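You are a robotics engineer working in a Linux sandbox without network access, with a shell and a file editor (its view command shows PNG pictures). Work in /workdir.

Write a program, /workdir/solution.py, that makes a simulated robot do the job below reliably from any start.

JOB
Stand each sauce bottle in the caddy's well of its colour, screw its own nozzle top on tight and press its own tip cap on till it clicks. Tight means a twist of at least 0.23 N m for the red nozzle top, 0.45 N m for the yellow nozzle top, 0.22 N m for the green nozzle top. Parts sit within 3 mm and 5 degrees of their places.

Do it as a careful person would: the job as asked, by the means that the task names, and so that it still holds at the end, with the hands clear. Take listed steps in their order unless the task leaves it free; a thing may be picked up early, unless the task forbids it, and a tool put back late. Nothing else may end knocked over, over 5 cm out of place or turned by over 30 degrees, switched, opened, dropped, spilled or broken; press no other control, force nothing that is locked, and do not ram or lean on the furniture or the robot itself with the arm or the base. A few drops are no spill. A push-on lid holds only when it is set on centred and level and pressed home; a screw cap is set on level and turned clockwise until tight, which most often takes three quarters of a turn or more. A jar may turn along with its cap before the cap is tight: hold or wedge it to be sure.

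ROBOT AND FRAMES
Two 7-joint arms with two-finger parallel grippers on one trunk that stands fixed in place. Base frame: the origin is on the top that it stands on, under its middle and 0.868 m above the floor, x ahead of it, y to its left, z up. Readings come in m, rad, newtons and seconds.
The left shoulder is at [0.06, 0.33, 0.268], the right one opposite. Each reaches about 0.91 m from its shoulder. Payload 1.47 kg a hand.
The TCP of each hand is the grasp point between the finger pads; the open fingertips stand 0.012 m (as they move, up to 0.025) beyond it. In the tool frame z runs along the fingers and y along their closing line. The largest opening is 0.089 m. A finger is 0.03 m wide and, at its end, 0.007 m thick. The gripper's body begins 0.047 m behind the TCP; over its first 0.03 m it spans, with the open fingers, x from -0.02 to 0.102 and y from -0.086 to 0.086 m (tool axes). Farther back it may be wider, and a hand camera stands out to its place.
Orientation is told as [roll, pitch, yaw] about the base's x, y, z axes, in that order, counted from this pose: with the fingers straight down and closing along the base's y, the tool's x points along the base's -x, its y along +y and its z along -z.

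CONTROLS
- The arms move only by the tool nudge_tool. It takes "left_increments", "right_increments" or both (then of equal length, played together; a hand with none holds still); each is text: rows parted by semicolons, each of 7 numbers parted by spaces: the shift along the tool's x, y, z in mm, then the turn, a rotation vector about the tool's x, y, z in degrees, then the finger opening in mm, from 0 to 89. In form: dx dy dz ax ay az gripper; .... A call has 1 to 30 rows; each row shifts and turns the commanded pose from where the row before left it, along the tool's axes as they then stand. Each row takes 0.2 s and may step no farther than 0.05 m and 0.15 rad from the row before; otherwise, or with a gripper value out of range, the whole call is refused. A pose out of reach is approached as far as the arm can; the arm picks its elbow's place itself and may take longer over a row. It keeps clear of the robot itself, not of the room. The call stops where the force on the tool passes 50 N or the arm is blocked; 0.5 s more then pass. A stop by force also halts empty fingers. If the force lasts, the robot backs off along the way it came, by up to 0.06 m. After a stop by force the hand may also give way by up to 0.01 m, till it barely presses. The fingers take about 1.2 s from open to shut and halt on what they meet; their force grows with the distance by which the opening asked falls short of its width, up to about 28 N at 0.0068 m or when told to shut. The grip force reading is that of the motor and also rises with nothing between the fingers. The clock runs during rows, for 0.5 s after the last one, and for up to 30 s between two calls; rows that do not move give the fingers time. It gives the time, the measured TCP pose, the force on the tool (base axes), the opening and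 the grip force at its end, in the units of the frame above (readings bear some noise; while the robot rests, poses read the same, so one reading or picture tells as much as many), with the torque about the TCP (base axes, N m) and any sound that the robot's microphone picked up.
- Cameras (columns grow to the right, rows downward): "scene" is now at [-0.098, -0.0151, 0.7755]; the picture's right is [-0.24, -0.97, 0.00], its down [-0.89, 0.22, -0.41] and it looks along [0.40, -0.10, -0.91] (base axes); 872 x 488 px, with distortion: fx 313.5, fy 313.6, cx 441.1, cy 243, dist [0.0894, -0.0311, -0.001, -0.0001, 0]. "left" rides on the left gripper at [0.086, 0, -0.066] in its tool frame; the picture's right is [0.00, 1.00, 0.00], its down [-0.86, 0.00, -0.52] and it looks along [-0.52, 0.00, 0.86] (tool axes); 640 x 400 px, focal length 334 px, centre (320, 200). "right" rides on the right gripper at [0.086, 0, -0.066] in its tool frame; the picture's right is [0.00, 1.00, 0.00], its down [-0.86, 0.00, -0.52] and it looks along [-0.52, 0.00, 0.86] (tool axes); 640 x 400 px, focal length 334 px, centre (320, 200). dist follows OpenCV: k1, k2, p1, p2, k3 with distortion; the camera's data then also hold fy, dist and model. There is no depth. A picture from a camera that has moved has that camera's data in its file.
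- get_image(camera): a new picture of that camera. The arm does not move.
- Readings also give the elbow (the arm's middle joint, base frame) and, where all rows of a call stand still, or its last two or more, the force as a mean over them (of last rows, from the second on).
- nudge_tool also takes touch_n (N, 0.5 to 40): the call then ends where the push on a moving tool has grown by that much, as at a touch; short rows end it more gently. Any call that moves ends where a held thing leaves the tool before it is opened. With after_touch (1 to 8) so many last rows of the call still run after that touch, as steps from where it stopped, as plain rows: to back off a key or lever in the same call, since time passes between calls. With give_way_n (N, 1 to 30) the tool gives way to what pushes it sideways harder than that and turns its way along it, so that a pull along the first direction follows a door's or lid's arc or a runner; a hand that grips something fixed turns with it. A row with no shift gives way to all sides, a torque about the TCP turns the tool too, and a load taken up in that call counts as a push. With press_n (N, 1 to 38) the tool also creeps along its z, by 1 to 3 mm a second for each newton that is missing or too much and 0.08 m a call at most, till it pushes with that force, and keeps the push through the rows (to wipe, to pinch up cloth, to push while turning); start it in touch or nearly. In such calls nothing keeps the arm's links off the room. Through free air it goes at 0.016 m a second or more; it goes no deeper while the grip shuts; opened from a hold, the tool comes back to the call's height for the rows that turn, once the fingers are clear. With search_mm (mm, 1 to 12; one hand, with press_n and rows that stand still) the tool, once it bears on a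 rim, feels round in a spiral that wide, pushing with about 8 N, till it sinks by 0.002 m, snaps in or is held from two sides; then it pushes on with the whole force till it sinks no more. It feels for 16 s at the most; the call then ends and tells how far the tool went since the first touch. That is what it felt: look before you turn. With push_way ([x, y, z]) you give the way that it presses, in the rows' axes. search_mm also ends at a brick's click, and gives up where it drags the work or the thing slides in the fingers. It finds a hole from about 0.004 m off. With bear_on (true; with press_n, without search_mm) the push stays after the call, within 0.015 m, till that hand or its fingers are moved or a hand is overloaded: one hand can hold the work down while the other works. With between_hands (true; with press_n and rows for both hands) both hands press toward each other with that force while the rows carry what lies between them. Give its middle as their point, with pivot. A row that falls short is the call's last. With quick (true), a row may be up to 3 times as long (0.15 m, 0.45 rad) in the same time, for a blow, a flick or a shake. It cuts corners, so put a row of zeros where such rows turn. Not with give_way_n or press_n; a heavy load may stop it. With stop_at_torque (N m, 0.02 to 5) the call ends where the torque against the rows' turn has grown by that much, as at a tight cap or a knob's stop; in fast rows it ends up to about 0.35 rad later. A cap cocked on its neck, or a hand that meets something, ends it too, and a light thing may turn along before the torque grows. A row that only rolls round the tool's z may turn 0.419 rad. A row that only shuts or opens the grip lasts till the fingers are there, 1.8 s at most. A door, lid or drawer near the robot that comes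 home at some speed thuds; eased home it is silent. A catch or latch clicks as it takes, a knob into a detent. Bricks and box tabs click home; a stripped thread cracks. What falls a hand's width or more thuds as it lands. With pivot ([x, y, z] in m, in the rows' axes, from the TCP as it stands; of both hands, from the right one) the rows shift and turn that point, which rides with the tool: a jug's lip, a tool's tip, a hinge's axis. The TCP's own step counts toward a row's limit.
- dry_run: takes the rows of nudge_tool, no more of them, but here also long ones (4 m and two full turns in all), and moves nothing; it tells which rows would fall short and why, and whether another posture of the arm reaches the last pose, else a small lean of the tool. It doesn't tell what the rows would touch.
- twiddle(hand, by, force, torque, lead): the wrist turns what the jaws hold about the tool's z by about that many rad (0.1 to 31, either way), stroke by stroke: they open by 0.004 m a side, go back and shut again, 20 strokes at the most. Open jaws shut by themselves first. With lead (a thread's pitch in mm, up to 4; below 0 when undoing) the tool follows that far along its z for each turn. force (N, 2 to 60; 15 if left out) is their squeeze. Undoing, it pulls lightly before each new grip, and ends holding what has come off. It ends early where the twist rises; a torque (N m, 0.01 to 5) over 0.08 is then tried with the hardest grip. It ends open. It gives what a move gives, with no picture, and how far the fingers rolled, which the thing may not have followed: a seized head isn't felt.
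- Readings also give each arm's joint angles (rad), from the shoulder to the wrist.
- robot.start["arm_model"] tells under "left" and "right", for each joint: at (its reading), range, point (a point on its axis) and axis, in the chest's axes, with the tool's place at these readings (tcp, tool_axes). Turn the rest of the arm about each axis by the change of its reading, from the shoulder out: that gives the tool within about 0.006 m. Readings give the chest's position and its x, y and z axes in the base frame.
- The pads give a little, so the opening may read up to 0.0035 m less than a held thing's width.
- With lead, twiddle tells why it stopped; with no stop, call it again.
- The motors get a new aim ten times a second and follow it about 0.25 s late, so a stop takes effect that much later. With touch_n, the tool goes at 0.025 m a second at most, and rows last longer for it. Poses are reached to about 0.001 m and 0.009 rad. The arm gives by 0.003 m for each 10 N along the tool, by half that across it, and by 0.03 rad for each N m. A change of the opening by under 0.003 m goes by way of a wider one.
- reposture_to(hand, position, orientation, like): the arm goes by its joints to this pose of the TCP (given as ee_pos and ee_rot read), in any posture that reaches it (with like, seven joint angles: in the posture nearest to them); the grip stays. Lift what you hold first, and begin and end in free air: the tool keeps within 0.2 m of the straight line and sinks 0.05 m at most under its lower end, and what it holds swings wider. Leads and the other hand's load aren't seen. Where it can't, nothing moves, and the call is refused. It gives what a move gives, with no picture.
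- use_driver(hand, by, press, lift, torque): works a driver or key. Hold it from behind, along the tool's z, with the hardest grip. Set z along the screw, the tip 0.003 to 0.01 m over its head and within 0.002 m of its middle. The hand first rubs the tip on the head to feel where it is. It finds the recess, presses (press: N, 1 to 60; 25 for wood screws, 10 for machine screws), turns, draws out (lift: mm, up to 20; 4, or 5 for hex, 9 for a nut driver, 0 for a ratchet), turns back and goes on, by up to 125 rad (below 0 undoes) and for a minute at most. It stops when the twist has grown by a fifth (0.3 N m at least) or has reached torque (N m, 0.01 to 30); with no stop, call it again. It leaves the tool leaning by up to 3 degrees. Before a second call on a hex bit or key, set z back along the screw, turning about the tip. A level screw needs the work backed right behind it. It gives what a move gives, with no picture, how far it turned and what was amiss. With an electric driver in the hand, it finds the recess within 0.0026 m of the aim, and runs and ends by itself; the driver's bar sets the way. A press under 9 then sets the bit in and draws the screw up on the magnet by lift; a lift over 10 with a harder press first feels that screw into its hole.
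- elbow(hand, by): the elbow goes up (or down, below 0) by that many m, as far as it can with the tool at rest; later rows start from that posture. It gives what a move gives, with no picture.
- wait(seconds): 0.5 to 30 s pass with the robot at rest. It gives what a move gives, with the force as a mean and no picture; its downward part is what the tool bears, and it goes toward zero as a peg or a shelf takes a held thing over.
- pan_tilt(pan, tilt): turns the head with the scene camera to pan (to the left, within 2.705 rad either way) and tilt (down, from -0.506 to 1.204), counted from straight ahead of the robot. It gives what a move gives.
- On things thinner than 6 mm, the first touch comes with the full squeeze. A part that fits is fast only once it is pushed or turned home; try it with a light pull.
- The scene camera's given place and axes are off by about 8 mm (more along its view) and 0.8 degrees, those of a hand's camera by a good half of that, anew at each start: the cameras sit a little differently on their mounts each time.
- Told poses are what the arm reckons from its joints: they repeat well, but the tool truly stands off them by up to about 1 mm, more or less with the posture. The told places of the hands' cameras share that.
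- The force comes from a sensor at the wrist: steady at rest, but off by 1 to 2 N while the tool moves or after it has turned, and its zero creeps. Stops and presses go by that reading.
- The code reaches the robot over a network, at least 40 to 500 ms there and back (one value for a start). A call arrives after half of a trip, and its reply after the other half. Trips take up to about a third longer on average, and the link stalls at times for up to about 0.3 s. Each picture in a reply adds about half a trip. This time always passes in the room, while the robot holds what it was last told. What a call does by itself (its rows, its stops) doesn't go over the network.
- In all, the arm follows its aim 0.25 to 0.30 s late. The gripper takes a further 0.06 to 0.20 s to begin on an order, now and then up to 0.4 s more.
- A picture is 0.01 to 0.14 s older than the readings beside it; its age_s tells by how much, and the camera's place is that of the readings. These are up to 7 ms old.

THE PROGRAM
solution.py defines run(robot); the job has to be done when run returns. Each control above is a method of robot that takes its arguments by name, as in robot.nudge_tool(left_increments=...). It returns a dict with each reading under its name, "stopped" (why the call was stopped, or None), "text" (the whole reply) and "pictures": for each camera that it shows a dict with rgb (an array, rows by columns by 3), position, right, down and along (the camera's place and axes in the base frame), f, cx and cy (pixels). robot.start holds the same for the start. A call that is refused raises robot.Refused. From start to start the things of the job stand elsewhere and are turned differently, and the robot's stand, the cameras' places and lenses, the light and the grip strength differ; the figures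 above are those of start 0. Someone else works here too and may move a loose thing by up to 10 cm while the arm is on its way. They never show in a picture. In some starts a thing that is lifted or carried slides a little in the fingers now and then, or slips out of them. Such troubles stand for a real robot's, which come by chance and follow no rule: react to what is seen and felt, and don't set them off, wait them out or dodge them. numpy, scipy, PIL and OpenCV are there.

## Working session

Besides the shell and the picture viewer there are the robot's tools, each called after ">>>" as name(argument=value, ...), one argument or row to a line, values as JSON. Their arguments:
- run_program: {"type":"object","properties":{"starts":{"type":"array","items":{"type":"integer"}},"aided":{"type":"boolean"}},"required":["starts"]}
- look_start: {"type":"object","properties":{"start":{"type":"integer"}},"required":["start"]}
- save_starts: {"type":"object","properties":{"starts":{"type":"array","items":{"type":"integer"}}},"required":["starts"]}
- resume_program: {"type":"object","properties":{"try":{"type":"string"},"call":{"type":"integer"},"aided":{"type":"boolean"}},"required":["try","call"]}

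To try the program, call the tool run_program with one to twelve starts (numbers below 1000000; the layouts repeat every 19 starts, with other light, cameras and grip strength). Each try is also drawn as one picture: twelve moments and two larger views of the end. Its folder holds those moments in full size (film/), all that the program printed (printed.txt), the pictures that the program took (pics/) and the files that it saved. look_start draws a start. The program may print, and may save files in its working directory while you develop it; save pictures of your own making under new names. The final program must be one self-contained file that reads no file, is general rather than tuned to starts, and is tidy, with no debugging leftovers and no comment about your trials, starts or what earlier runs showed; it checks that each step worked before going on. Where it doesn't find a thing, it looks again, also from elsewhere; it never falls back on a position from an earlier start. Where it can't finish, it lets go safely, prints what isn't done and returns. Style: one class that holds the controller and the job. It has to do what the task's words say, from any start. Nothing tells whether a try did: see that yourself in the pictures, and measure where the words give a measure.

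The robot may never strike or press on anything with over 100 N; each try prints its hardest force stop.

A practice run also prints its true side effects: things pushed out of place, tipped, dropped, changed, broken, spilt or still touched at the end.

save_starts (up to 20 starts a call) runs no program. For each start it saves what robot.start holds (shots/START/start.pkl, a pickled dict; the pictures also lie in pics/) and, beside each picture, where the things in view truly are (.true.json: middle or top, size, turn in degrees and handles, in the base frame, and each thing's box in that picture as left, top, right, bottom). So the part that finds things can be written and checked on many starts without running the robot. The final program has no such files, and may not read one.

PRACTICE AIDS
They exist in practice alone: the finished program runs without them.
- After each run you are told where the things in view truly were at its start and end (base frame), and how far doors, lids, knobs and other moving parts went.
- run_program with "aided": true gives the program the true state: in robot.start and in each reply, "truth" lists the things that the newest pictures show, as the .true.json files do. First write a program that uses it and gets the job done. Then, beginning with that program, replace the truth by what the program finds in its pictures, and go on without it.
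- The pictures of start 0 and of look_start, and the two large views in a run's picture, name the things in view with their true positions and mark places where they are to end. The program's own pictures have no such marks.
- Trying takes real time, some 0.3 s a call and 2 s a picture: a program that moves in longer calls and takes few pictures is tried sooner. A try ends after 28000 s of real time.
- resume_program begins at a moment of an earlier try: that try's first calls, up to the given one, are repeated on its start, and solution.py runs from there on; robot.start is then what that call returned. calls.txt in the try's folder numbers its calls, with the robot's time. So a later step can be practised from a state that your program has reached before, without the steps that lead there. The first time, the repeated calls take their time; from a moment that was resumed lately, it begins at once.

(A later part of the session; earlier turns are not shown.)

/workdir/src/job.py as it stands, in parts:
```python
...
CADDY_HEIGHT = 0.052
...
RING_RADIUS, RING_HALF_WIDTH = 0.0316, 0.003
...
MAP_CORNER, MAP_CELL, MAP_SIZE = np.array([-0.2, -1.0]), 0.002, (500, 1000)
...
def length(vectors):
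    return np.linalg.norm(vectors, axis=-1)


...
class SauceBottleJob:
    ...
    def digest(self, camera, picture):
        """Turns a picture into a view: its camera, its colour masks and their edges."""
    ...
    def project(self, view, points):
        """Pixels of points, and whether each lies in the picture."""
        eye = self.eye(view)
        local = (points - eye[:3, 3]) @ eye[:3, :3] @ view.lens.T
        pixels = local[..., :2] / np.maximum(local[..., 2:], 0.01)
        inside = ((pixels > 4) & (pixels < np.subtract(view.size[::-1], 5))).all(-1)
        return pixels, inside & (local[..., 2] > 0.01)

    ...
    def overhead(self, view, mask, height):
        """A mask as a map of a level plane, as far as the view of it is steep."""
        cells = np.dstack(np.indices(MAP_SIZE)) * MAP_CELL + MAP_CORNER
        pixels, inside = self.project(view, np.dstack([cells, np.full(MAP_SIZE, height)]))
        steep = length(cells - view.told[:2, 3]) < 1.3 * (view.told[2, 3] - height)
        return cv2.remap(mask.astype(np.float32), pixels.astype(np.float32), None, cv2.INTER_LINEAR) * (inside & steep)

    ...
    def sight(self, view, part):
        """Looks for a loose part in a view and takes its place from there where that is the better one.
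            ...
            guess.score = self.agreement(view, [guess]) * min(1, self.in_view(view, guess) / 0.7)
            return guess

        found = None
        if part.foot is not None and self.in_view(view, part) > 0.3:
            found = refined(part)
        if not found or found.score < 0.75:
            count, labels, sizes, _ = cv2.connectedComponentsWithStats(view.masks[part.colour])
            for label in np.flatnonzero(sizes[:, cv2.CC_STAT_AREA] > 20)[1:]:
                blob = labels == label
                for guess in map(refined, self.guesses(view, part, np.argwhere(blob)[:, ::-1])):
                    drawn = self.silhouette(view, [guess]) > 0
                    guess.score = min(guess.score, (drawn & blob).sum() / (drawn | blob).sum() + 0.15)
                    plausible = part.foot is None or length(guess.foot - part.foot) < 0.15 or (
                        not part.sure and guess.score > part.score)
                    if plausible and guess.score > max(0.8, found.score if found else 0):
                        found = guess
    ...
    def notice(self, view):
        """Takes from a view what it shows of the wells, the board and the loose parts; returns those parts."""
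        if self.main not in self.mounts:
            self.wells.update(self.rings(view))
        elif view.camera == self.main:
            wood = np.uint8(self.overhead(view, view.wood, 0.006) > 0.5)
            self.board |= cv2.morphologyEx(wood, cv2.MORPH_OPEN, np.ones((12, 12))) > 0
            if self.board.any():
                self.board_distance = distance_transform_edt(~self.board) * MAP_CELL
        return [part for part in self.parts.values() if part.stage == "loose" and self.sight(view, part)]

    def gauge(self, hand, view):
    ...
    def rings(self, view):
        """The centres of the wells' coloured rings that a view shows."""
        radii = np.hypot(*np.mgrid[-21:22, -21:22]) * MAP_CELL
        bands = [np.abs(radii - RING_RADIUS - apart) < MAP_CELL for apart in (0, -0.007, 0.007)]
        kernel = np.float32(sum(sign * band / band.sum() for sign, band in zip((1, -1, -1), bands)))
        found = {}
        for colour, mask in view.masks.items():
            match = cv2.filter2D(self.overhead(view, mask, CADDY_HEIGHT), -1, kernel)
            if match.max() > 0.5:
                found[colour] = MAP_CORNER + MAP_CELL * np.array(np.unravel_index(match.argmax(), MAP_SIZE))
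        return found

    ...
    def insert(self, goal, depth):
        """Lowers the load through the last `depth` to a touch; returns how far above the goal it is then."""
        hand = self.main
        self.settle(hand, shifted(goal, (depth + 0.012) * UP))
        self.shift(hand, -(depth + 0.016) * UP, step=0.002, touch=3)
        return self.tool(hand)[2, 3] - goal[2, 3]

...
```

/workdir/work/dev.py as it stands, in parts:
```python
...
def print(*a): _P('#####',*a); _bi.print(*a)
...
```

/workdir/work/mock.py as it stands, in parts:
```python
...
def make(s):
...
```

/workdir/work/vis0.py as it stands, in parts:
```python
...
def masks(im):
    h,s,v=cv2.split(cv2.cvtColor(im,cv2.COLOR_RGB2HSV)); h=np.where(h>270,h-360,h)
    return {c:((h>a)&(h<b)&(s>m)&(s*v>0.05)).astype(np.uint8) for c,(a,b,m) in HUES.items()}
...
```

View /workdir/start0/pics/000_scene.png

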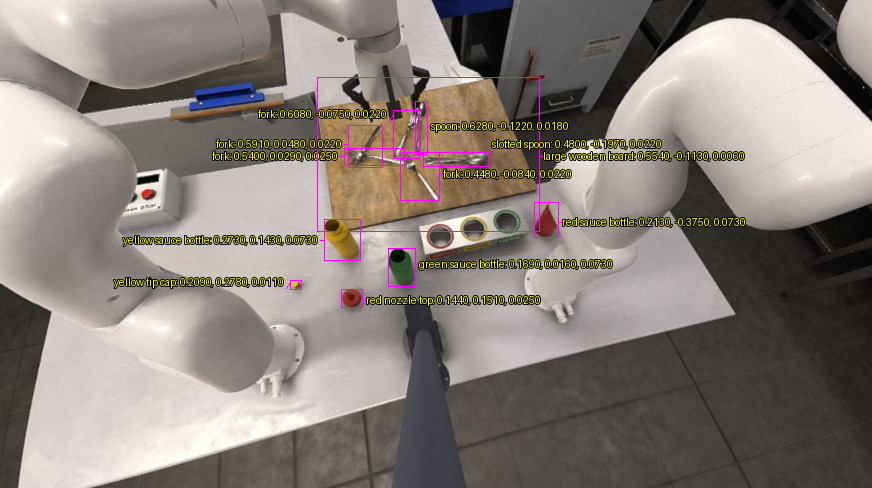

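```bash
cd /workdir && cat work/t4.py; cat work/mock.py; cat work/show.sh; cat work/mont.py; cat work/sheet.py; ls runs | tail -5; ls shots/0 shots/0/pics; python3 -c "
import json;d=json.load(open('shots/0/pics/000_scene.true.json'));print(json.dumps(d)[:2500])"
```

```text
import sys; sys.path.insert(0,'work')
from mock import *
np.set_printoptions(precision=1,suppress=True,linewidth=200)
for s in range(19):
    st=pickle.load(open(f'shots/{s}/start.pkl','rb')); t0=time.time(); j=SauceBottleJob(Record(start=st))
    for c,p in st['pictures'].items(): j.notice(j.digest(c,p))
    T=LAY[s]
    print(s,f'{time.time()-t0:.1f}s',{c[0]:np.round(w,2).tolist() for c,w in j.wells.items()},' '.join(f"{p.colour[0]}{p.kind[0]}:"+('-' if p.foot is None else f"{p.score:.2f}/"+(f"{1000*length(p.foot[:2]-T[j.name(p)]['centre'][:2]):.0f}" if j.name(p) in T else '?')) for p in j.parts.values()))
import sys,pickle,time,numpy as np
sys.path.insert(0,'src')
import job as J
from job import *
if not hasattr(SauceBottleJob,'model_shape'):
    SauceBottleJob.model_shape=lambda s,k: Record(radius=max(r for r,h in OUTLINES[k])/1000,height=OUTLINES[k][-1][1]/1000)
LAY=pickle.load(open('work/lay.pkl','rb'))
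def setq(j,h,q):
    j.now[h+'_joint angles']=list(q); T=j.tool_at(h,np.array(q))[0]
    j.now[h+'_ee_pos']=T[:3,3]; j.now[h+'_ee_rot']=Rotation.from_matrix(T[:3,:3]@DOWNWARD).as_euler('xyz')
def make(s):
    st=pickle.load(open(f'shots/{s}/start.pkl','rb')); j=SauceBottleJob(Record(start=st)); T=LAY[s]
    for (k,c),p in j.parts.items():
        t=T.get(f'{c} {NAMES[k]}')
        if t: p.foot=np.r_[t['centre'][:2],0.]; p.error=0.001
    b=np.array(T['large wooden board']['centre'][:2]); cd=np.array(T['bottle caddy']['centre'][:2]) if 'bottle caddy' in T else b-[0.319,0.067]
    j.wells={c:cd+[0,d] for c,d in zip(COLOURS,(0.088,0,-0.088))}
    g=np.indices(MAP_SIZE).transpose(1,2,0)*MAP_CELL+MAP_CORNER
    j.board=(np.abs(g-b)<[0.2245,0.287]).all(-1); j.board_distance=distance_transform_edt(~j.board)*MAP_CELL
    return j
#!/bin/bash
cat $1/out.txt | sed 's/ q\[[^]]*\]//; s/ stop=$//' | awk '/^   truth/{sub(/^   truth [a-z]* [a-z]* /," |");printf "%s",$0;next}{printf "\n%s",$0}' | cut -c1-${2:-330}; echo
import sys,cv2,numpy as np
out=sys.argv[1]; cols=int(sys.argv[2]); sc=float(sys.argv[3]); fs=sys.argv[4:]
ims=[cv2.imread(f) for f in fs]
h,w=ims[0].shape[:2]; h=int(h*sc); w=int(w*sc)
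ims=[cv2.putText(cv2.resize(i,(w,h),interpolation=cv2.INTER_AREA if sc<1 else cv2.INTER_CUBIC),f.split('/')[-1][:-4],(3,14),0,0.45,(255,0,255),1) for i,f in zip(ims,fs)]
while len(ims)%cols: ims.append(ims[0]*0)
cv2.imwrite(out,np.vstack([np.hstack(ims[i:i+cols]) for i in range(0,len(ims),cols)]))
import pickle,cv2,numpy as np,sys
L=pickle.load(open(sys.argv[1],'rb')); sc=float(sys.argv[2]); cols=int(sys.argv[3])
idx=list(map(int,sys.argv[4:])) or range(len(L))
ims=[]
for i in idx:
    t,c,o=L[i]
    im=cv2.resize(o['pictures'][c]['rgb'][:,:,::-1],(int(640*sc),int(400*sc)),interpolation=cv2.INTER_AREA if sc<1 else cv2.INTER_CUBIC); cv2.putText(im,f'{i} {t}',(3,14),0,0.5,(255,0,255)); ims.append(im)
while len(ims)%cols: ims.append(ims[0]*0)
cv2.imwrite('work/m.png',np.vstack([np.hstack(ims[i:i+cols]) for i in range(0,len(ims),cols)]))
012_start5
013_start5
014_start5
015_start5
016_start9
shots/0:
pics
start.pkl

shots/0/pics:
000_left.json
000_left.png
000_left.true.json
000_right.json
000_right.png
000_right.true.json
000_scene.json
000_scene.png
000_scene.true.json
{"time_s": 0.0, "things": [{"name": "red sauce bottle", "centre": [0.213, -0.375, 0.073], "size": [0.052, 0.052, 0.145], "yaw": -3.0, "tilt": 0, "foot_top_z": [0.0, 0.145], "box": [534, 202, 558, 237]}, {"name": "yellow sauce bottle", "centre": [0.273, 0.143, 0.073], "size": [0.052, 0.052, 0.145], "yaw": -67.0, "tilt": 0, "foot_top_z": [0.0, 0.145], "box": [324, 219, 360, 260]}, {"name": "green sauce bottle", "centre": [0.169, 0.016, 0.073], "size": [0.052, 0.052, 0.145], "yaw": 105.0, "tilt": 0, "foot_top_z": [0.0, 0.145], "box": [388, 248, 415, 286]}, {"name": "red nozzle top", "centre": [0.144, 0.151, 0.025], "size": [0.043, 0.043, 0.05], "yaw": 10.0, "tilt": 0, "foot_top_z": [0.0, 0.05], "box": [341, 289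, 362, 307]}, {"name": "red tip cap", "centre": [0.245, -0.539, 0.011], "size": [0.017, 0.017, 0.021], "yaw": -161.0, "tilt": 0, "foot_top_z": [0.0, 0.021]}, {"name": "yellow nozzle top", "centre": [0.107, -0.455, 0.025], "size": [0.043, 0.043, 0.05], "yaw": 124.0, "tilt": 0, "foot_top_z": [0.0, 0.05]}, {"name": "yellow tip cap", "centre": [0.209, 0.278, 0.011], "size": [0.017, 0.017, 0.021], "yaw": 6.0, "tilt": 0, "foot_top_z": [0.0, 0.021], "box": [290, 280, 301, 289]}, {"name": "green nozzle top", "centre": [0.3, -0.592, 0.025], "size": [0.043, 0.043, 0.05], "yaw": 170.0, "tilt": 0, "foot_top_z": [0.0, 0.05]}, {"name": "green tip cap", "centre": [0.291, -0.485, 0.011], "size": [0.017, 0.017, 0.021], "yaw": -85.0, "tilt": 0, "foot_top_z": [0.0, 0.021]}, {"name": "fork", "centre": [0.448, -0.084, 0.022], "size": [0.182, 0.025, 0.02], "yaw": 20.0, "tilt": 0, "foot_top_z": [0.012, 0.032], "box": [400, 152, 439, 200]}, {"name": "fork", "centre": [0.54, 0.029, 0.025], "size": [0.171, 0.023, 0.02], "yaw": 68.0, "tilt": 4, "foot_top_z": [0.012, 0.039], "box": [344, 148, 404, 165]}, {"name": "large wooden board", "centre": [0.554, -0.113, 0.006], "size": [0.574, 0.449, 0.012], "yaw": -90.0, "tilt": 0, "foot_top_z": [0.0, 0.012], "box": [317, 77, 539, 231]}, {"name": "fork", "centre": [0.591, 0.048, 0.022], "size": [0.178, 0.024, 0.02], "yaw": 144.0, "tilt": 1, "foot_top_z": [0.012, 0.032], "box": [348, 125, 382, 167]}, {"name": "fork", "centre": [0.608, -0.075, 0.022], "size": [0.177, 0.024, 0.02], "yaw": -34.0, "tilt": 0, "foot_top_z": [0.012, 0.032], "box": [393, 110, 419, 158]}, {"name": "slotted spoon", "centre": [0.48, -0.197, 0.022], "size": [0.188, 0.048, 0.02], "yaw": -105.0, "tilt": 0, "foot_top_z": [0.011, 0.033], "box": [423, 152, 488, 166]}, {"nam
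```

```bash
cd /workdir && python3 - <<'E'
s=open('src/job.py').read()
s=s.replace("""        return [part for part in self.parts.values() if part.stage == "loose" and self.sight(view, part)]
""","""        too_small = "cap" if view.camera == "scene" else None
        return [part for part in self.parts.values()
                if part.stage == "loose" and part.kind != too_small and self.sight(view, part)]
""")
s=s.replace("""            for label in np.flatnonzero(sizes[:, cv2.CC_STAT_AREA] > 20)[1:]:""","""            for label in 1 + np.flatnonzero(sizes[1:, cv2.CC_STAT_AREA] > 20):""")
s=s.replace("""            if match.max() > 0.5:""","""            if match.max() > (0.3 if view.camera == "scene" else 0.5):""")
open('src/job.py','w').write(s)
E
python3 work/t4.py; cat > work/build.sh <<'E'
#!/bin/bash
cd /workdir && cat src/job.py work/dev.py > solution.py && python3 -m py_compile solution.py && echo built
E
chmod +x work/build.sh; work/build.sh
```

```text
0 1.9s {} rb:- rt:0.98/2 rc:0.80/5 yb:0.94/4 yt:0.97/7 yc:- gb:0.89/1 gt:0.93/5 gc:-
1 2.1s {'g': [0.28, -0.41]} rb:- rt:0.90/13 rc:- yb:0.84/9 yt:1.00/6 yc:- gb:0.95/10 gt:0.99/9 gc:-
2 2.1s {} rb:- rt:0.97/5 rc:0.90/3 yb:0.83/6 yt:1.00/6 yc:- gb:0.94/10 gt:1.00/2 gc:0.97/3
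3 2.0s {} rb:0.96/6 rt:0.91/7 rc:0.93/6 yb:- yt:0.99/5 yc:- gb:0.98/6 gt:0.99/5 gc:0.93/7
4 2.3s {'g': [0.29, -0.27]} rb:0.90/5 rt:0.90/6 rc:0.88/3 yb:- yt:0.99/5 yc:- gb:0.99/7 gt:0.99/8 gc:0.82/2
5 2.1s {} rb:0.93/9 rt:0.90/9 rc:- yb:- yt:- yc:- gb:0.93/9 gt:1.00/9 gc:0.89/6
6 1.9s {'g': [0.28, -0.32]} rb:0.99/1 rt:0.99/4 rc:0.97/6 yb:0.89/6 yt:0.99/8 yc:0.87/4 gb:1.00/7 gt:1.00/12 gc:-
7 1.8s {} rb:- rt:- rc:0.97/6 yb:- yt:0.99/3 yc:- gb:0.98/16 gt:0.97/4 gc:0.88/5
8 2.0s {'g': [0.3, -0.36]} rb:- rt:1.00/14 rc:0.94/16 yb:0.87/14 yt:1.00/17 yc:- gb:0.91/14 gt:1.00/13 gc:0.99/18
9 1.9s {'g': [0.28, -0.32]} rb:- rt:1.00/6 rc:0.87/2 yb:0.83/3 yt:0.92/3 yc:- gb:0.93/3 gt:0.99/2 gc:-
10 1.8s {} rb:0.98/11 rt:1.00/6 rc:0.88/2 yb:- yt:0.95/3 yc:- gb:0.84/9 gt:- gc:-
11 1.9s {'g': [0.29, -0.32]} rb:0.87/9 rt:1.00/5 rc:0.91/5 yb:0.84/10 yt:1.00/3 yc:- gb:0.97/5 gt:- gc:-
12 1.6s {'g': [0.29, -0.33]} rb:- rt:0.97/11 rc:- yb:- yt:- yc:- gb:0.92/15 gt:0.97/4 gc:0.94/3
13 1.7s {} rb:- rt:0.99/30 rc:0.95/19 yb:0.96/29 yt:- yc:- gb:0.86/28 gt:- gc:0.98/22
14 1.7s {} rb:0.84/8 rt:0.86/6 rc:- yb:- yt:0.96/7 yc:- gb:- gt:1.00/9 gc:0.92/7
15 1.6s {'r': [0.25, -0.09], 'g': [0.25, -0.27]} rb:0.98/11 rt:1.00/12 rc:- yb:0.90/18 yt:0.89/2 yc:- gb:1.00/14 gt:0.95/2 gc:-
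16 1.7s {} rb:- rt:1.00/7 rc:0.95/6 yb:0.81/6 yt:0.99/1 yc:- gb:0.94/7 gt:- gc:0.86/6
17 2.1s {'g': [0.3, -0.32]} rb:1.00/17 rt:1.00/9 rc:0.83/15 yb:0.85/4 yt:0.90/10 yc:- gb:0.88/12 gt:0.99/9 gc:0.80/8
18 2.0s {} rb:- rt:0.97/0 rc:0.81/8 yb:0.84/8 yt:0.95/5 yc:0.80/7 gb:0.93/3 gt:0.97/6 gc:-
built
```

```bash
cd /workdir && cat > work/t5.py <<'E'
import sys; sys.path.insert(0,'work')
from mock import *
tiles=[]
for s in range(19):
    st=pickle.load(open(f'shots/{s}/start.pkl','rb')); j=make(s)
    v=j.digest('scene',st['pictures']['scene'])
    radii = np.hypot(*np.mgrid[-21:22, -21:22]) * MAP_CELL
    bands = [np.abs(radii - RING_RADIUS - apart) < MAP_CELL for apart in (0, -0.007, 0.007)]
    kernel = np.float32(sum(sign * band / band.sum() for sign, band in zip((1, -1, -1), bands)))
    out=[]
    for c,m in v.masks.items():
        match = cv2.filter2D(j.overhead(v, m, CADDY_HEIGHT), -1, kernel)
        p=MAP_CORNER + MAP_CELL * np.array(np.unravel_index(match.argmax(), MAP_SIZE))
        out.append(f'{c[0]} {match.max():.2f} d{1000*length(p-j.wells[c]):.0f}')
    print(s,out)
    p=st['pictures']['scene']; im=cv2.undistort(p['rgb'],v.lens,np.array(p['dist'],float))
    u=j.project(v,np.r_[j.wells['yellow'],0.05])[0].astype(int)
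    tiles.append(cv2.resize(im[u[1]-35:u[1]+35,u[0]-70:u[0]+70,::-1],None,fx=2.2,fy=2.2,interpolation=cv2.INTER_CUBIC))
tiles.append(tiles[0]*0)
cv2.imwrite('work/m.png',np.vstack([np.hstack(tiles[i:i+4]) for i in range(0,20,4)]))
E
python3 work/t5.py
```

```text
0 ['r 0.08 d595', 'y 0.11 d22', 'g 0.16 d6']
1 ['r 0.07 d34', 'y 0.10 d93', 'g 0.04 d60']
2 ['r 0.03 d84', 'y 0.09 d144', 'g 0.06 d307']
3 ['r 0.10 d42', 'y 0.06 d219', 'g 0.20 d11']
4 ['r 0.04 d77', 'y 0.10 d23', 'g 0.48 d7']
5 ['r 0.10 d77', 'y 0.13 d75', 'g 0.25 d7']
6 ['r 0.05 d87', 'y 0.09 d89', 'g 0.37 d4']
7 ['r 0.01 d76', 'y 0.07 d410', 'g 0.15 d164']
8 ['r 0.07 d913', 'y 0.11 d11', 'g 0.45 d12']
9 ['r 0.06 d24', 'y 0.08 d24', 'g 0.50 d4']
10 ['r 0.10 d116', 'y 0.06 d345', 'g 0.14 d11']
11 ['r 0.01 d69', 'y 0.08 d436', 'g 0.46 d10']
12 ['r 0.05 d81', 'y 0.09 d81', 'g 0.37 d16']
13 ['r 0.08 d52', 'y 0.11 d52', 'g 0.19 d30']
14 ['r 0.06 d84', 'y 0.09 d86', 'g 0.07 d293']
15 ['r 0.52 d14', 'y 0.09 d14', 'g 0.76 d13']
16 ['r 0.08 d223', 'y 0.10 d35', 'g 0.14 d35']
17 ['r 0.01 d504', 'y 0.07 d436', 'g 0.71 d19']
18 ['r 0.06 d87', 'y 0.09 d90', 'g 0.00 d440']
```

View /workdir/work/m.png

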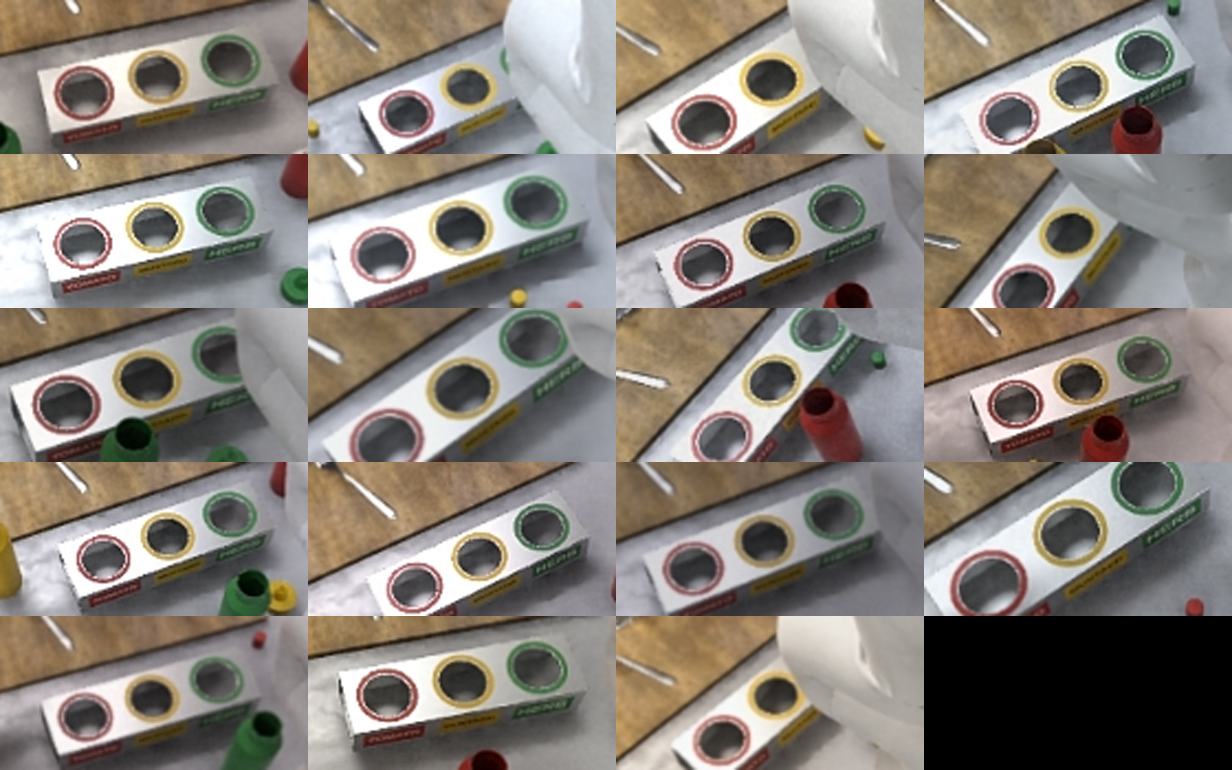

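```bash
cd /workdir && sed -i 's/if match.max() > (0.3 if view.camera == "scene" else 0.5):/if match.max() > 0.5:/' src/job.py && work/build.sh
```

```text
built
```

>>> run_program(
  starts=[6],
  aided=true,
)

```text
start 6: the program ran to its end; ended at 1200 s after 711 calls; force stops 0; side effects: none; picture: runs/017_start6/film.png
truly, at the start (base frame, m): red sauce bottle middle [0.138, -0.245, 0.073], turned 5.0 degrees; yellow sauce bottle middle [0.208, 0.068, 0.073], turned -11.0 degrees; green sauce bottle middle [0.263, 0.15, 0.073], turned -50.0 degrees; red nozzle top middle [0.149, -0.087, 0.025], turned -161.0 degrees; red tip cap middle [0.168, -0.484, 0.011], turned -26.0 degrees; yellow nozzle top middle [0.253, -0.596, 0.025], turned 168.0 degrees; yellow tip cap middle [0.332, 0.157, 0.011], turned 113.0 degrees; green nozzle top middle [0.356, -0.597, 0.025], turned 125.0 degrees; green tip cap middle [0.304, -0.505, 0.011], turned 32.0 degrees; fork middle [0.498, -0.134, 0.022], turned 20.0 degrees; bottle caddy middle [0.285, -0.23, 0.026], turned -90.0 degrees; fork middle [0.59, -0.021, 0.025], turned 68.0 degrees; slotted spoon middle [0.53, -0.247, 0.022], turned -105.0 degrees; large wooden board middle [0.604, -0.163, 0.006], turned -90.0 degrees; fork middle [0.641, -0.002, 0.022], turned 144.0 degrees; fork middle [0.658, -0.125, 0.022], turned -34.0 degrees
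truly, at the end (base frame, m): red sauce bottle middle [0.287, -0.142, 0.08], turned 15.0 degrees; yellow sauce bottle middle [0.283, -0.231, 0.08], turned 55.0 degrees; green sauce bottle middle [0.285, -0.317, 0.08], turned -43.0 degrees; red nozzle top middle [0.287, -0.142, 0.162], turned -128.0 degrees; red tip cap middle [0.287, -0.142, 0.182], turned 64.0 degrees; yellow nozzle top middle [0.283, -0.231, 0.162], turned 156.0 degrees; yellow tip cap middle [0.283, -0.231, 0.182], turned 68.0 degrees; green nozzle top middle [0.285, -0.317, 0.162], turned -174.0 degrees; green tip cap middle [0.285, -0.317, 0.182], turned 17.0 degrees
The green nozzle top took a twist of 0.35 N m.
The yellow nozzle top took a twist of 0.66 N m.
Trouble: the red nozzle top is not where it should be in the hand.
Trouble: the red nozzle top is not where it should be in the hand.
The red nozzle top took a twist of 0.37 N m.
All done.
```

View /workdir/runs/017_start6/film.png

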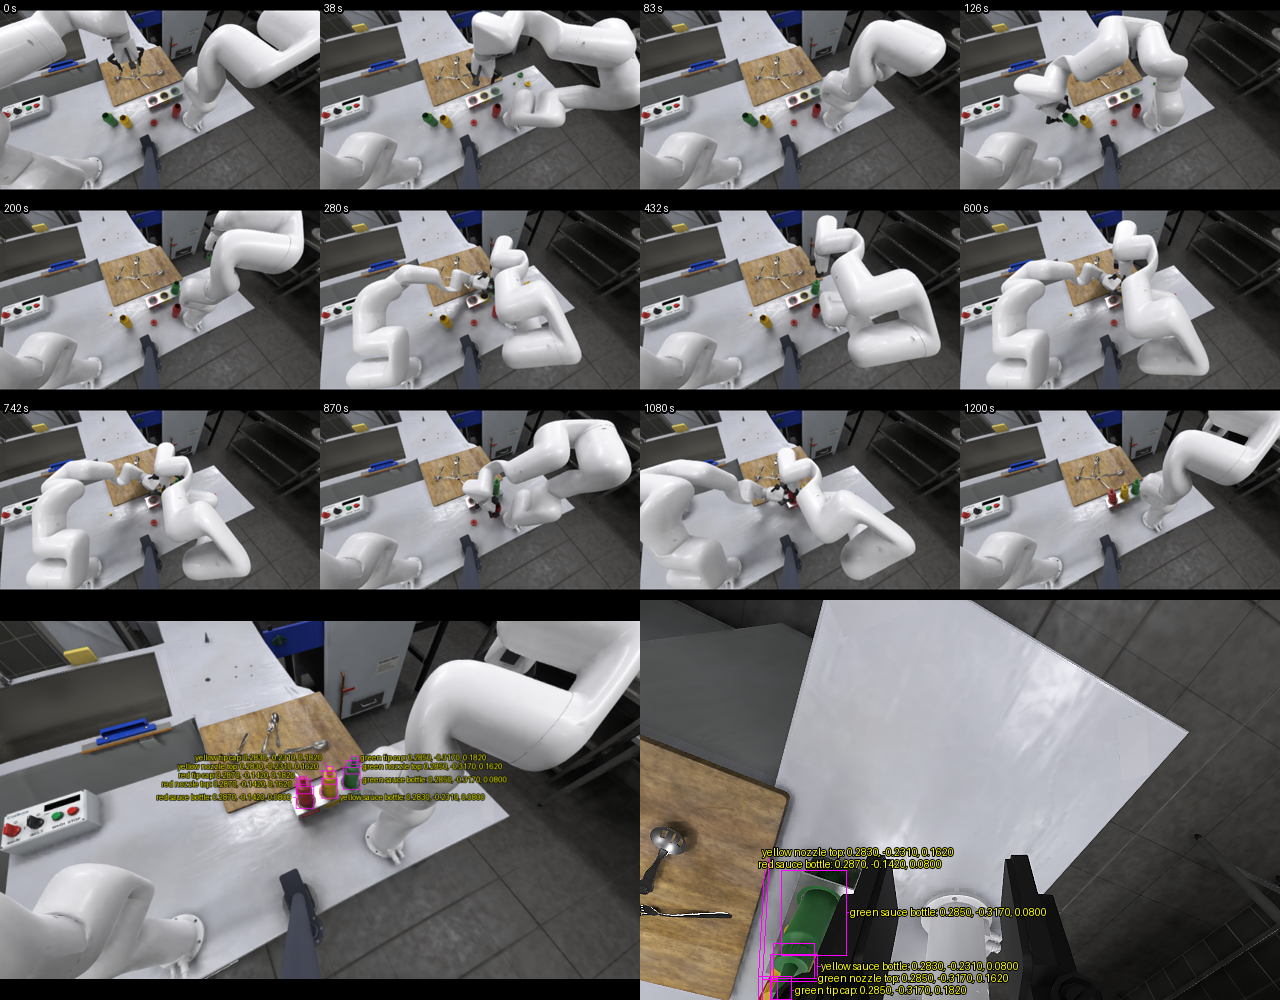

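```bash
cd /workdir; ls runs/017_start6; wc runs/017_start6/out.txt; grep -v '^  [0-9]' runs/017_start6/out.txt | cut -c1-330 | head -150
```

```text
calls.txt
film
film.png
out.txt
pics
printed.txt
shots.pkl
solution.py
   785  21328 131910 runs/017_start6/out.txt
== survey  (call 0, cpu 1)
     seen scene rb 0.99 e21.7 [-1  1 -1]; rt 0.99 e21.4 [-3  2  0]; yb 0.89 e27.4 [-3  5 -1]; gb 1.00 e22.0 [-4  6 -1]
     seen right rc 0.97 e11.1 [5 2 0]; yt 0.99 e10.6 [ 8 -1  0]; gt 1.00 e11.3 [12 -1  0]
     seen left yc 0.87 e13.6 [ 2 -4  0]
     seen scene rb 1.00 e21.5 [-1  1 -1]; rt 1.00 e21.1 [-3  2  0]; yb 0.99 e22.1 [-3  5 -1]; gb 1.00 e22.0 [-4  6 -1]
     seen right rb 0.87 e14.8 [-8  7 -1]; rt 1.00 e11.8 [-8 10  0]; rc 1.00 e11.0 [-8  0  0]; yb 0.78 e20.9 [-5 14 -1]; yt 1.00 e10.9 [-5 -2  0]; gb 1.00 e22.0 [-4  6 -1]; gt 1.00 e10.5 [-3 -3  0]; gc 0.94 e11.6 [-4  0  0]
     seen right rb 1.00 e9.9 [ 0  4 -1]; rt 1.00 e10.7 [1 7 0]; yb 1.00 e11.8 [ 3 12 -1]; gb 1.00 e22.0 [-4  6 -1]
     seen right rb 1.00 e9.9 [ 0  4 -1]; rt 1.00 e10.2 [-6  9  0]; gb 1.00 e22.0 [-4  6 -1]
     seen right rb 1.00 e9.9 [ 0  4 -1]; rt 1.00 e9.3 [-8  2  0]; rc 0.94 e12.6 [-10 -11   0]; gt 1.00 e10.5 [-3 -3  0]
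     seen right rb 1.00 e9.9 [ 0  4 -1]; rc 1.00 e11.1 [ -3 -12   0]; gt 1.00 e12.5 [  2 -17   0]; gc 0.99 e11.8 [  1 -13   0]
     mount [ 0.0048 -0.0021  0.0066] [ 0.0076 -0.0036  0.0015] {'red': array([ 0.2854, -0.143 ]), 'yellow': array([ 0.2851, -0.2308]), 'green': array([ 0.2846, -0.3188])} [0.285, -0.23, 0.026]
     seen right rb 1.00 e2.7 [ 1  1 -1]; rt 0.99 e3.6 [ 1 -1  0]; yb 0.97 e5.5 [ 2  1 -1]; yc 0.93 e7.4 [ 2 -3  0]; gb 0.57 e19.3 [ 2  1 -1]
     seen right rb 1.00 e2.7 [ 1  1 -1]; rt 0.99 e3.7 [ 1 -1  0]; gb 0.54 e19.3 [ 2  0 -1]
     seen right rb 1.00 e2.7 [ 1  1 -1]; rt 0.99 e2.6 [ 1 -1  0]; rc 0.99 e5.3 [-2 -2  0]; gt 0.74 e11.9 [-1 -3  0]
     seen right rb 0.87 e3.2 [ 0  0 -1]; rc 0.99 e4.3 [-1 -1  0]; gt 0.99 e6.2 [-1 -3  0]; gc 0.99 e4.8 [ 0 -3  0]
     seen scene rb 0.87 e3.2 [ 0  0 -1]; rt 0.99 e2.6 [ 1 -1  0]; yb 0.97 e5.5 [ 2  1 -1]; yt 1.00 e10.9 [-5 -2  0]; gb 1.00 e22.0 [-3  6 -1]; gt 0.99 e6.2 [-1 -3  0]
     seen right rb 0.87 e3.2 [ 0  0 -1]; rt 0.99 e2.6 [ 1 -1  0]; rc 0.98 e4.4 [-1  0  0]; yt 0.99 e4.5 [-1  0  0]; gt 0.99 e3.9 [-2 -1  0]; gc 0.97 e3.5 [-1 -1  0]
     seen right rb 0.87 e3.2 [ 0  0 -1]; rc 0.98 e3.6 [0 0 0]; yt 0.99 e2.6 [-1  0  0]; gt 1.00 e2.3 [-1 -1  0]; gc 1.00 e2.7 [ 0 -1  0]
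     seen right rb 0.87 e3.2 [ 0  0 -1]; rt 0.99 e3.3 [ 0 -1  0]; rc 0.98 e3.6 [0 0 0]; yb 0.83 e3.9 [ 0  0 -1]
     seen right rb 0.87 e3.2 [ 0  0 -1]; rc 0.99 e4.4 [ 0 -1  0]; yt 0.99 e2.6 [-1  0  0]; gt 1.00 e2.3 [-1 -1  0]; gc 1.00 e2.7 [ 0 -1  0]
     seen right rb 0.87 e3.2 [ 0  0 -1]; rt 1.00 e3.4 [-1 -2  0]; yb 0.83 e3.9 [ 0  0 -1]; gb 0.59 e6.3 [ 0 -1 -1]; gt 1.00 e2.3 [-1 -1  0]; gc 1.00 e2.7 [ 0 -1  0]
== relay red tip cap (call 38, cpu 18)
== take red tip cap (call 38, cpu 18)
== pick right red tip cap (call 40, cpu 21)
     seen right rb 0.87 e3.2 [ 0  0 -1]; yb 0.83 e3.9 [ 0  0 -1]; gb 0.59 e6.3 [ 0 -1 -1]
     seen right rc 0.95 e1.8 [-1 -1  0]; yb 0.83 e3.9 [ 0  0 -1]
== set_down right (call 57, cpu 22)
     gauge [11.99  0.25 31.32] pitch -33.7 agree 0.54 red tip cap: err [-0.1  0.6 -0.1] true [0.15, -0.58, 0.195] tilt 0
     seen right rb 0.87 e3.2 [ 0  0 -1]; gc 0.99 e3.2 [-1 -1  0]
== stand_bottle green sauce bottle (call 64, cpu 25)
== take green sauce bottle (call 64, cpu 25)
== pick right green sauce bottle (call 66, cpu 29)
     seen right rt 1.00 e3.4 [-1 -2  0]; yb 0.83 e3.9 [ 0  0 -1]; yc 0.71 e3.0 [ 0 -1  0]; gb 0.57 e5.1 [ 0 -1 -1]
== line_up green sauce bottle (call 81, cpu 29)
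     gauge [ -0.35   0.6  108.47] pitch 0.2 agree 0.86 green sauce bottle: err [-0.1 -1.  -0.3] true [0.285, -0.318, 0.272] tilt 0
     measure well [ 0.2849 -0.3189] [0.285, -0.23, 0.026] [] []
== insert  (call 89, cpu 31)
== set_top green nozzle top (call 96, cpu 31)
== take green nozzle top (call 96, cpu 31)
== pick right green nozzle top (call 98, cpu 31)
     seen right rc 0.95 e3.0 [0 0 0]; yt 0.99 e2.4 [0 0 0]; gt 0.99 e1.8 [-1 -1  0]; gc 0.98 e2.5 [ 0 -1  0]
     seen right yt 0.99 e2.4 [0 0 0]; gt 1.00 e1.2 [ 0 -1  0]; gc 0.98 e2.5 [ 0 -1  0]
== line_up green nozzle top (call 115, cpu 32)
     gauge [-0.58  0.58 27.6 ] pitch 0.0 agree 0.98 green nozzle top: err [ 0.3 -0.5 -0.7] true [0.284, -0.319, 0.245] tilt 0
     measure well [ 0.285 -0.319] [0.285, -0.23, 0.026] ['green sauce bottle: err [ 0.5 -0.8 -0.5] true [0.284, -0.317, 0.08] tilt 0'] [np.float64(0.84), np.float64(0.88)]
== insert  (call 123, cpu 34)
== tighten green nozzle top (call 132, cpu 34)
== hold_bottle green (call 132, cpu 34)
     measure well [ 0.2848 -0.3191] [0.285, -0.23, 0.026] ['green sauce bottle: err [ 0.7 -2.5 -0.5] true [0.285, -0.317, 0.08] tilt 0', 'green nozzle top: err [-0.1 -1.1  0.3] true [0.285, -0.317, 0.17] tilt 0'] [np.float64(0.79)]
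     measure well [ 0.2848 -0.319 ] [0.285, -0.23, 0.026] ['green sauce bottle: err [ 1.3 -2.6 -0.5] true [0.284, -0.317, 0.08] tilt 0', 'green nozzle top: err [ 0.5 -1.2  1. ] true [0.284, -0.317, 0.17] tilt 0'] [np.float64(0.81)]
##### The green nozzle top took a twist of 0.35 N m.
== press_cap green tip cap (call 232, cpu 40)
== take green tip cap (call 232, cpu 40)
== pick right green tip cap (call 233, cpu 41)
     seen right rb 0.87 e3.2 [ 0  0 -1]; rc 1.00 e2.2 [ 0 -1  0]; gc 0.89 e2.3 [ 0 -1  0]
     seen right gc 0.98 e1.1 [ 0 -1  0]
== line_up green tip cap (call 249, cpu 42)
     gauge [-1.52 -0.1  29.64] pitch -0.1 agree 0.59 green tip cap: err [ 0.   1.4 -2.1] true [0.285, -0.318, 0.23] tilt 0
     measure well [ 0.285  -0.3192] [0.285, -0.23, 0.026] ['green sauce bottle: err [ 0.4 -2.2 -0.5] true [0.285, -0.316, 0.08] tilt 0', 'green nozzle top: err [-0.4 -0.8  0.3] true [0.285, -0.316, 0.162] tilt 0'] [np.float64(0.84), np.float64(0.81)]
== insert  (call 256, cpu 43)
== stand_bottle yellow sauce bottle (call 268, cpu 43)
== take yellow sauce bottle (call 268, cpu 43)
== pick right yellow sauce bottle (call 270, cpu 46)
     seen right rt 1.00 e2.2 [-1 -1  0]; yb 0.72 e3.2 [ 0  0 -1]; yc 1.00 e1.9 [ 0 -2  0]
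== line_up yellow sauce bottle (call 285, cpu 47)
     gauge [  0.29   1.91 104.57] pitch 1.2 agree 0.56 yellow sauce bottle: err [ 2.7 -0.5  4.1] true [0.286, -0.231, 0.272] tilt 0
     measure well [ 0.2849 -0.231 ] [0.285, -0.23, 0.026] [] []
== insert  (call 293, cpu 48)
== set_top yellow nozzle top (call 300, cpu 48)
== take yellow nozzle top (call 300, cpu 48)
== pick right yellow nozzle top (call 302, cpu 48)
     seen right rc 0.98 e2.4 [ 0 -1  0]; yt 0.90 e2.2 [0 0 0]
     seen right yt 0.97 e1.3 [ 0 -1  0]
== line_up yellow nozzle top (call 319, cpu 49)
     gauge [ 0.43  0.56 26.47] pitch -0.5 agree 0.63 yellow nozzle top: err [-0.5 -0.5 -0.5] true [0.285, -0.23, 0.245] tilt 0
     measure well [ 0.2851 -0.2308] [0.285, -0.23, 0.026] ['yellow sauce bottle: err [ 0.4 -0.5 -0.5] true [0.284, -0.229, 0.08] tilt 0'] [np.float64(0.88), np.float64(0.86)]
== insert  (call 326, cpu 50)
== tighten yellow nozzle top (call 335, cpu 50)
== hold_bottle yellow (call 335, cpu 50)
     measure well [ 0.2848 -0.2308] [0.285, -0.23, 0.026] ['yellow sauce bottle: err [-1.  -2.2 -0.5] true [0.285, -0.229, 0.08] tilt 0', 'yellow nozzle top: err [-0.8 -1.   0.8] true [0.285, -0.229, 0.17] tilt 0'] [np.float64(0.84)]
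     measure well [ 0.2848 -0.2308] [0.285, -0.23, 0.026] ['yellow sauce bottle: err [-1.  -3.2 -0.5] true [0.285, -0.228, 0.08] tilt 0', 'yellow nozzle top: err [-0.7 -1.9  2.1] true [0.285, -0.228, 0.17] tilt 0'] [np.float64(0.83)]
##### The yellow nozzle top took a twist of 0.66 N m.
== press_cap yellow tip cap (call 468, cpu 58)
== take yellow tip cap (call 468, cpu 58)
== pick right yellow tip cap (call 470, cpu 58)
     seen right yc 0.86 e2.5 [ 0 -1  0]
     seen right yc 0.96 e1.2 [ 0 -1  0]
== line_up yellow tip cap (call 482, cpu 59)
     gauge [-2.43  0.09 30.39] pitch -0.5 agree 0.64 yellow tip cap: err [-0.2  1.3 -2.3] true [0.284, -0.228, 0.23] tilt 0
     measure well [ 0.285 -0.231] [0.285, -0.23, 0.026] ['yellow sauce bottle: err [ 0.  -2.1 -0.5] true [0.284, -0.229, 0.08] tilt 0', 'yellow nozzle top: err [ 0.3 -0.8  0.5] true [0.284, -0.229, 0.162] tilt 0'] [np.float64(0.82), np.float64(0.87)]
== insert  (call 490, cpu 61)
== stand_bottle red sauce bottle (call 503, cpu 61)
== take red sauce bottle (call 503, cpu 61)
== pick right red sauce bottle (call 505, cpu 63)
     seen right rb 0.95 e1.7 [ 0 -2 -1]; rc 0.98 e2.4 [ 0 -1  0]
== line_up red sauce bottle (call 520, cpu 63)
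     gauge [57.13  0.69 90.31] pitch -33.4 agree 0.90 red sauce bottle: err [ 0.4 -1.2  0.2] true [0.286, -0.141, 0.272] tilt 0
     measure well [ 0.2854 -0.1437] [0.285, -0.23, 0.026] [] []
== insert  (call 523, cpu 64)
== set_top red nozzle top (call 530, cpu 64)
== take red nozzle top (call 530, cpu 64)
== pick right red nozzle top (call 531, cpu 65)
     seen right rt 0.97 e1.9 [ 1 -1  0]
     seen right rt 0.99 e1.2 [ 0 -1  0]
== line_up red nozzle top (call 546, cpu 65)
##### Trouble: the red nozzle top is not where it should be in the hand.
== set_top red nozzle top (call 553, cpu 66)
== line_up red nozzle top (call 553, cpu 66)
##### Trouble: the red nozzle top is not where it should be in the hand.
== set_top red nozzle top (call 559, cpu 67)
== line_up red nozzle top (call 559, cpu 67)
     gauge [ 0.84 -0.08 26.47] pitch 1.8 agree 0.50 red nozzle top: err [0.3 1.3 0.3] true [0.285, -0.144, 0.245] tilt 0
     measure well [ 0.2853 -0.1426] [0.285, -0.23, 0.026] ['red sauce bottle: err [ 0.5 -0.8 -0.5] true [0.285, -0.141, 0.08] tilt 0'] [np.float64(0.87), np.float64(0.85)]
== insert  (call 565, cpu 69)
== tighten red nozzle top (call 574, cpu 69)
== hold_bottle red (call 574, cpu 69)
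     measure well [ 0.285  -0.1428] [0.285, -0.23, 0.026] ['red sauce bottle: err [-0.7 -2.4 -0.5] true [0.286, -0.141, 0.08] tilt 0', 'red nozzle top: err [ 0.6 -2.2  2.1] true [0.286, -0.141, 0.17] tilt 0'] [np.float64(0.84)]
##### The red nozzle top took a twist of 0.37 N m.
== press_cap red tip cap (call 670, cpu 76)
== take red tip cap (call 670, cpu 76)
== pick right red tip cap (call 671, cpu 76)
     seen right rc 0.96 e2.0 [ 0 -1  0]
     seen right rc 1.00 e1.1 [ 0 -1  0]
== line_up red tip cap (call 688, cpu 77)
     gauge [-1.29  0.05 29.73] pitch -0.8 agree 0.76 red tip cap: err [ 0.3  1.3 -2.2] true [0.286, -0.143, 0.231] tilt 0
     measure well [ 0.2851 -0.1425] [0.285, -0.23, 0.026] ['red sauce bottle: err [-0.3 -1.1 -0.5] true [0.286, -0.141, 0.08] tilt 0', 'red nozzle top: err [ 0.9 -1.   1.5] true [0.286, -0.141, 0.162] tilt 0'] [np.float64(0.86), np.float64(0.8)]
== insert  (call 696, cpu 78)
== clear_hands  (call 709, cpu 78)
##### All done.
cpu 78.498256634
```

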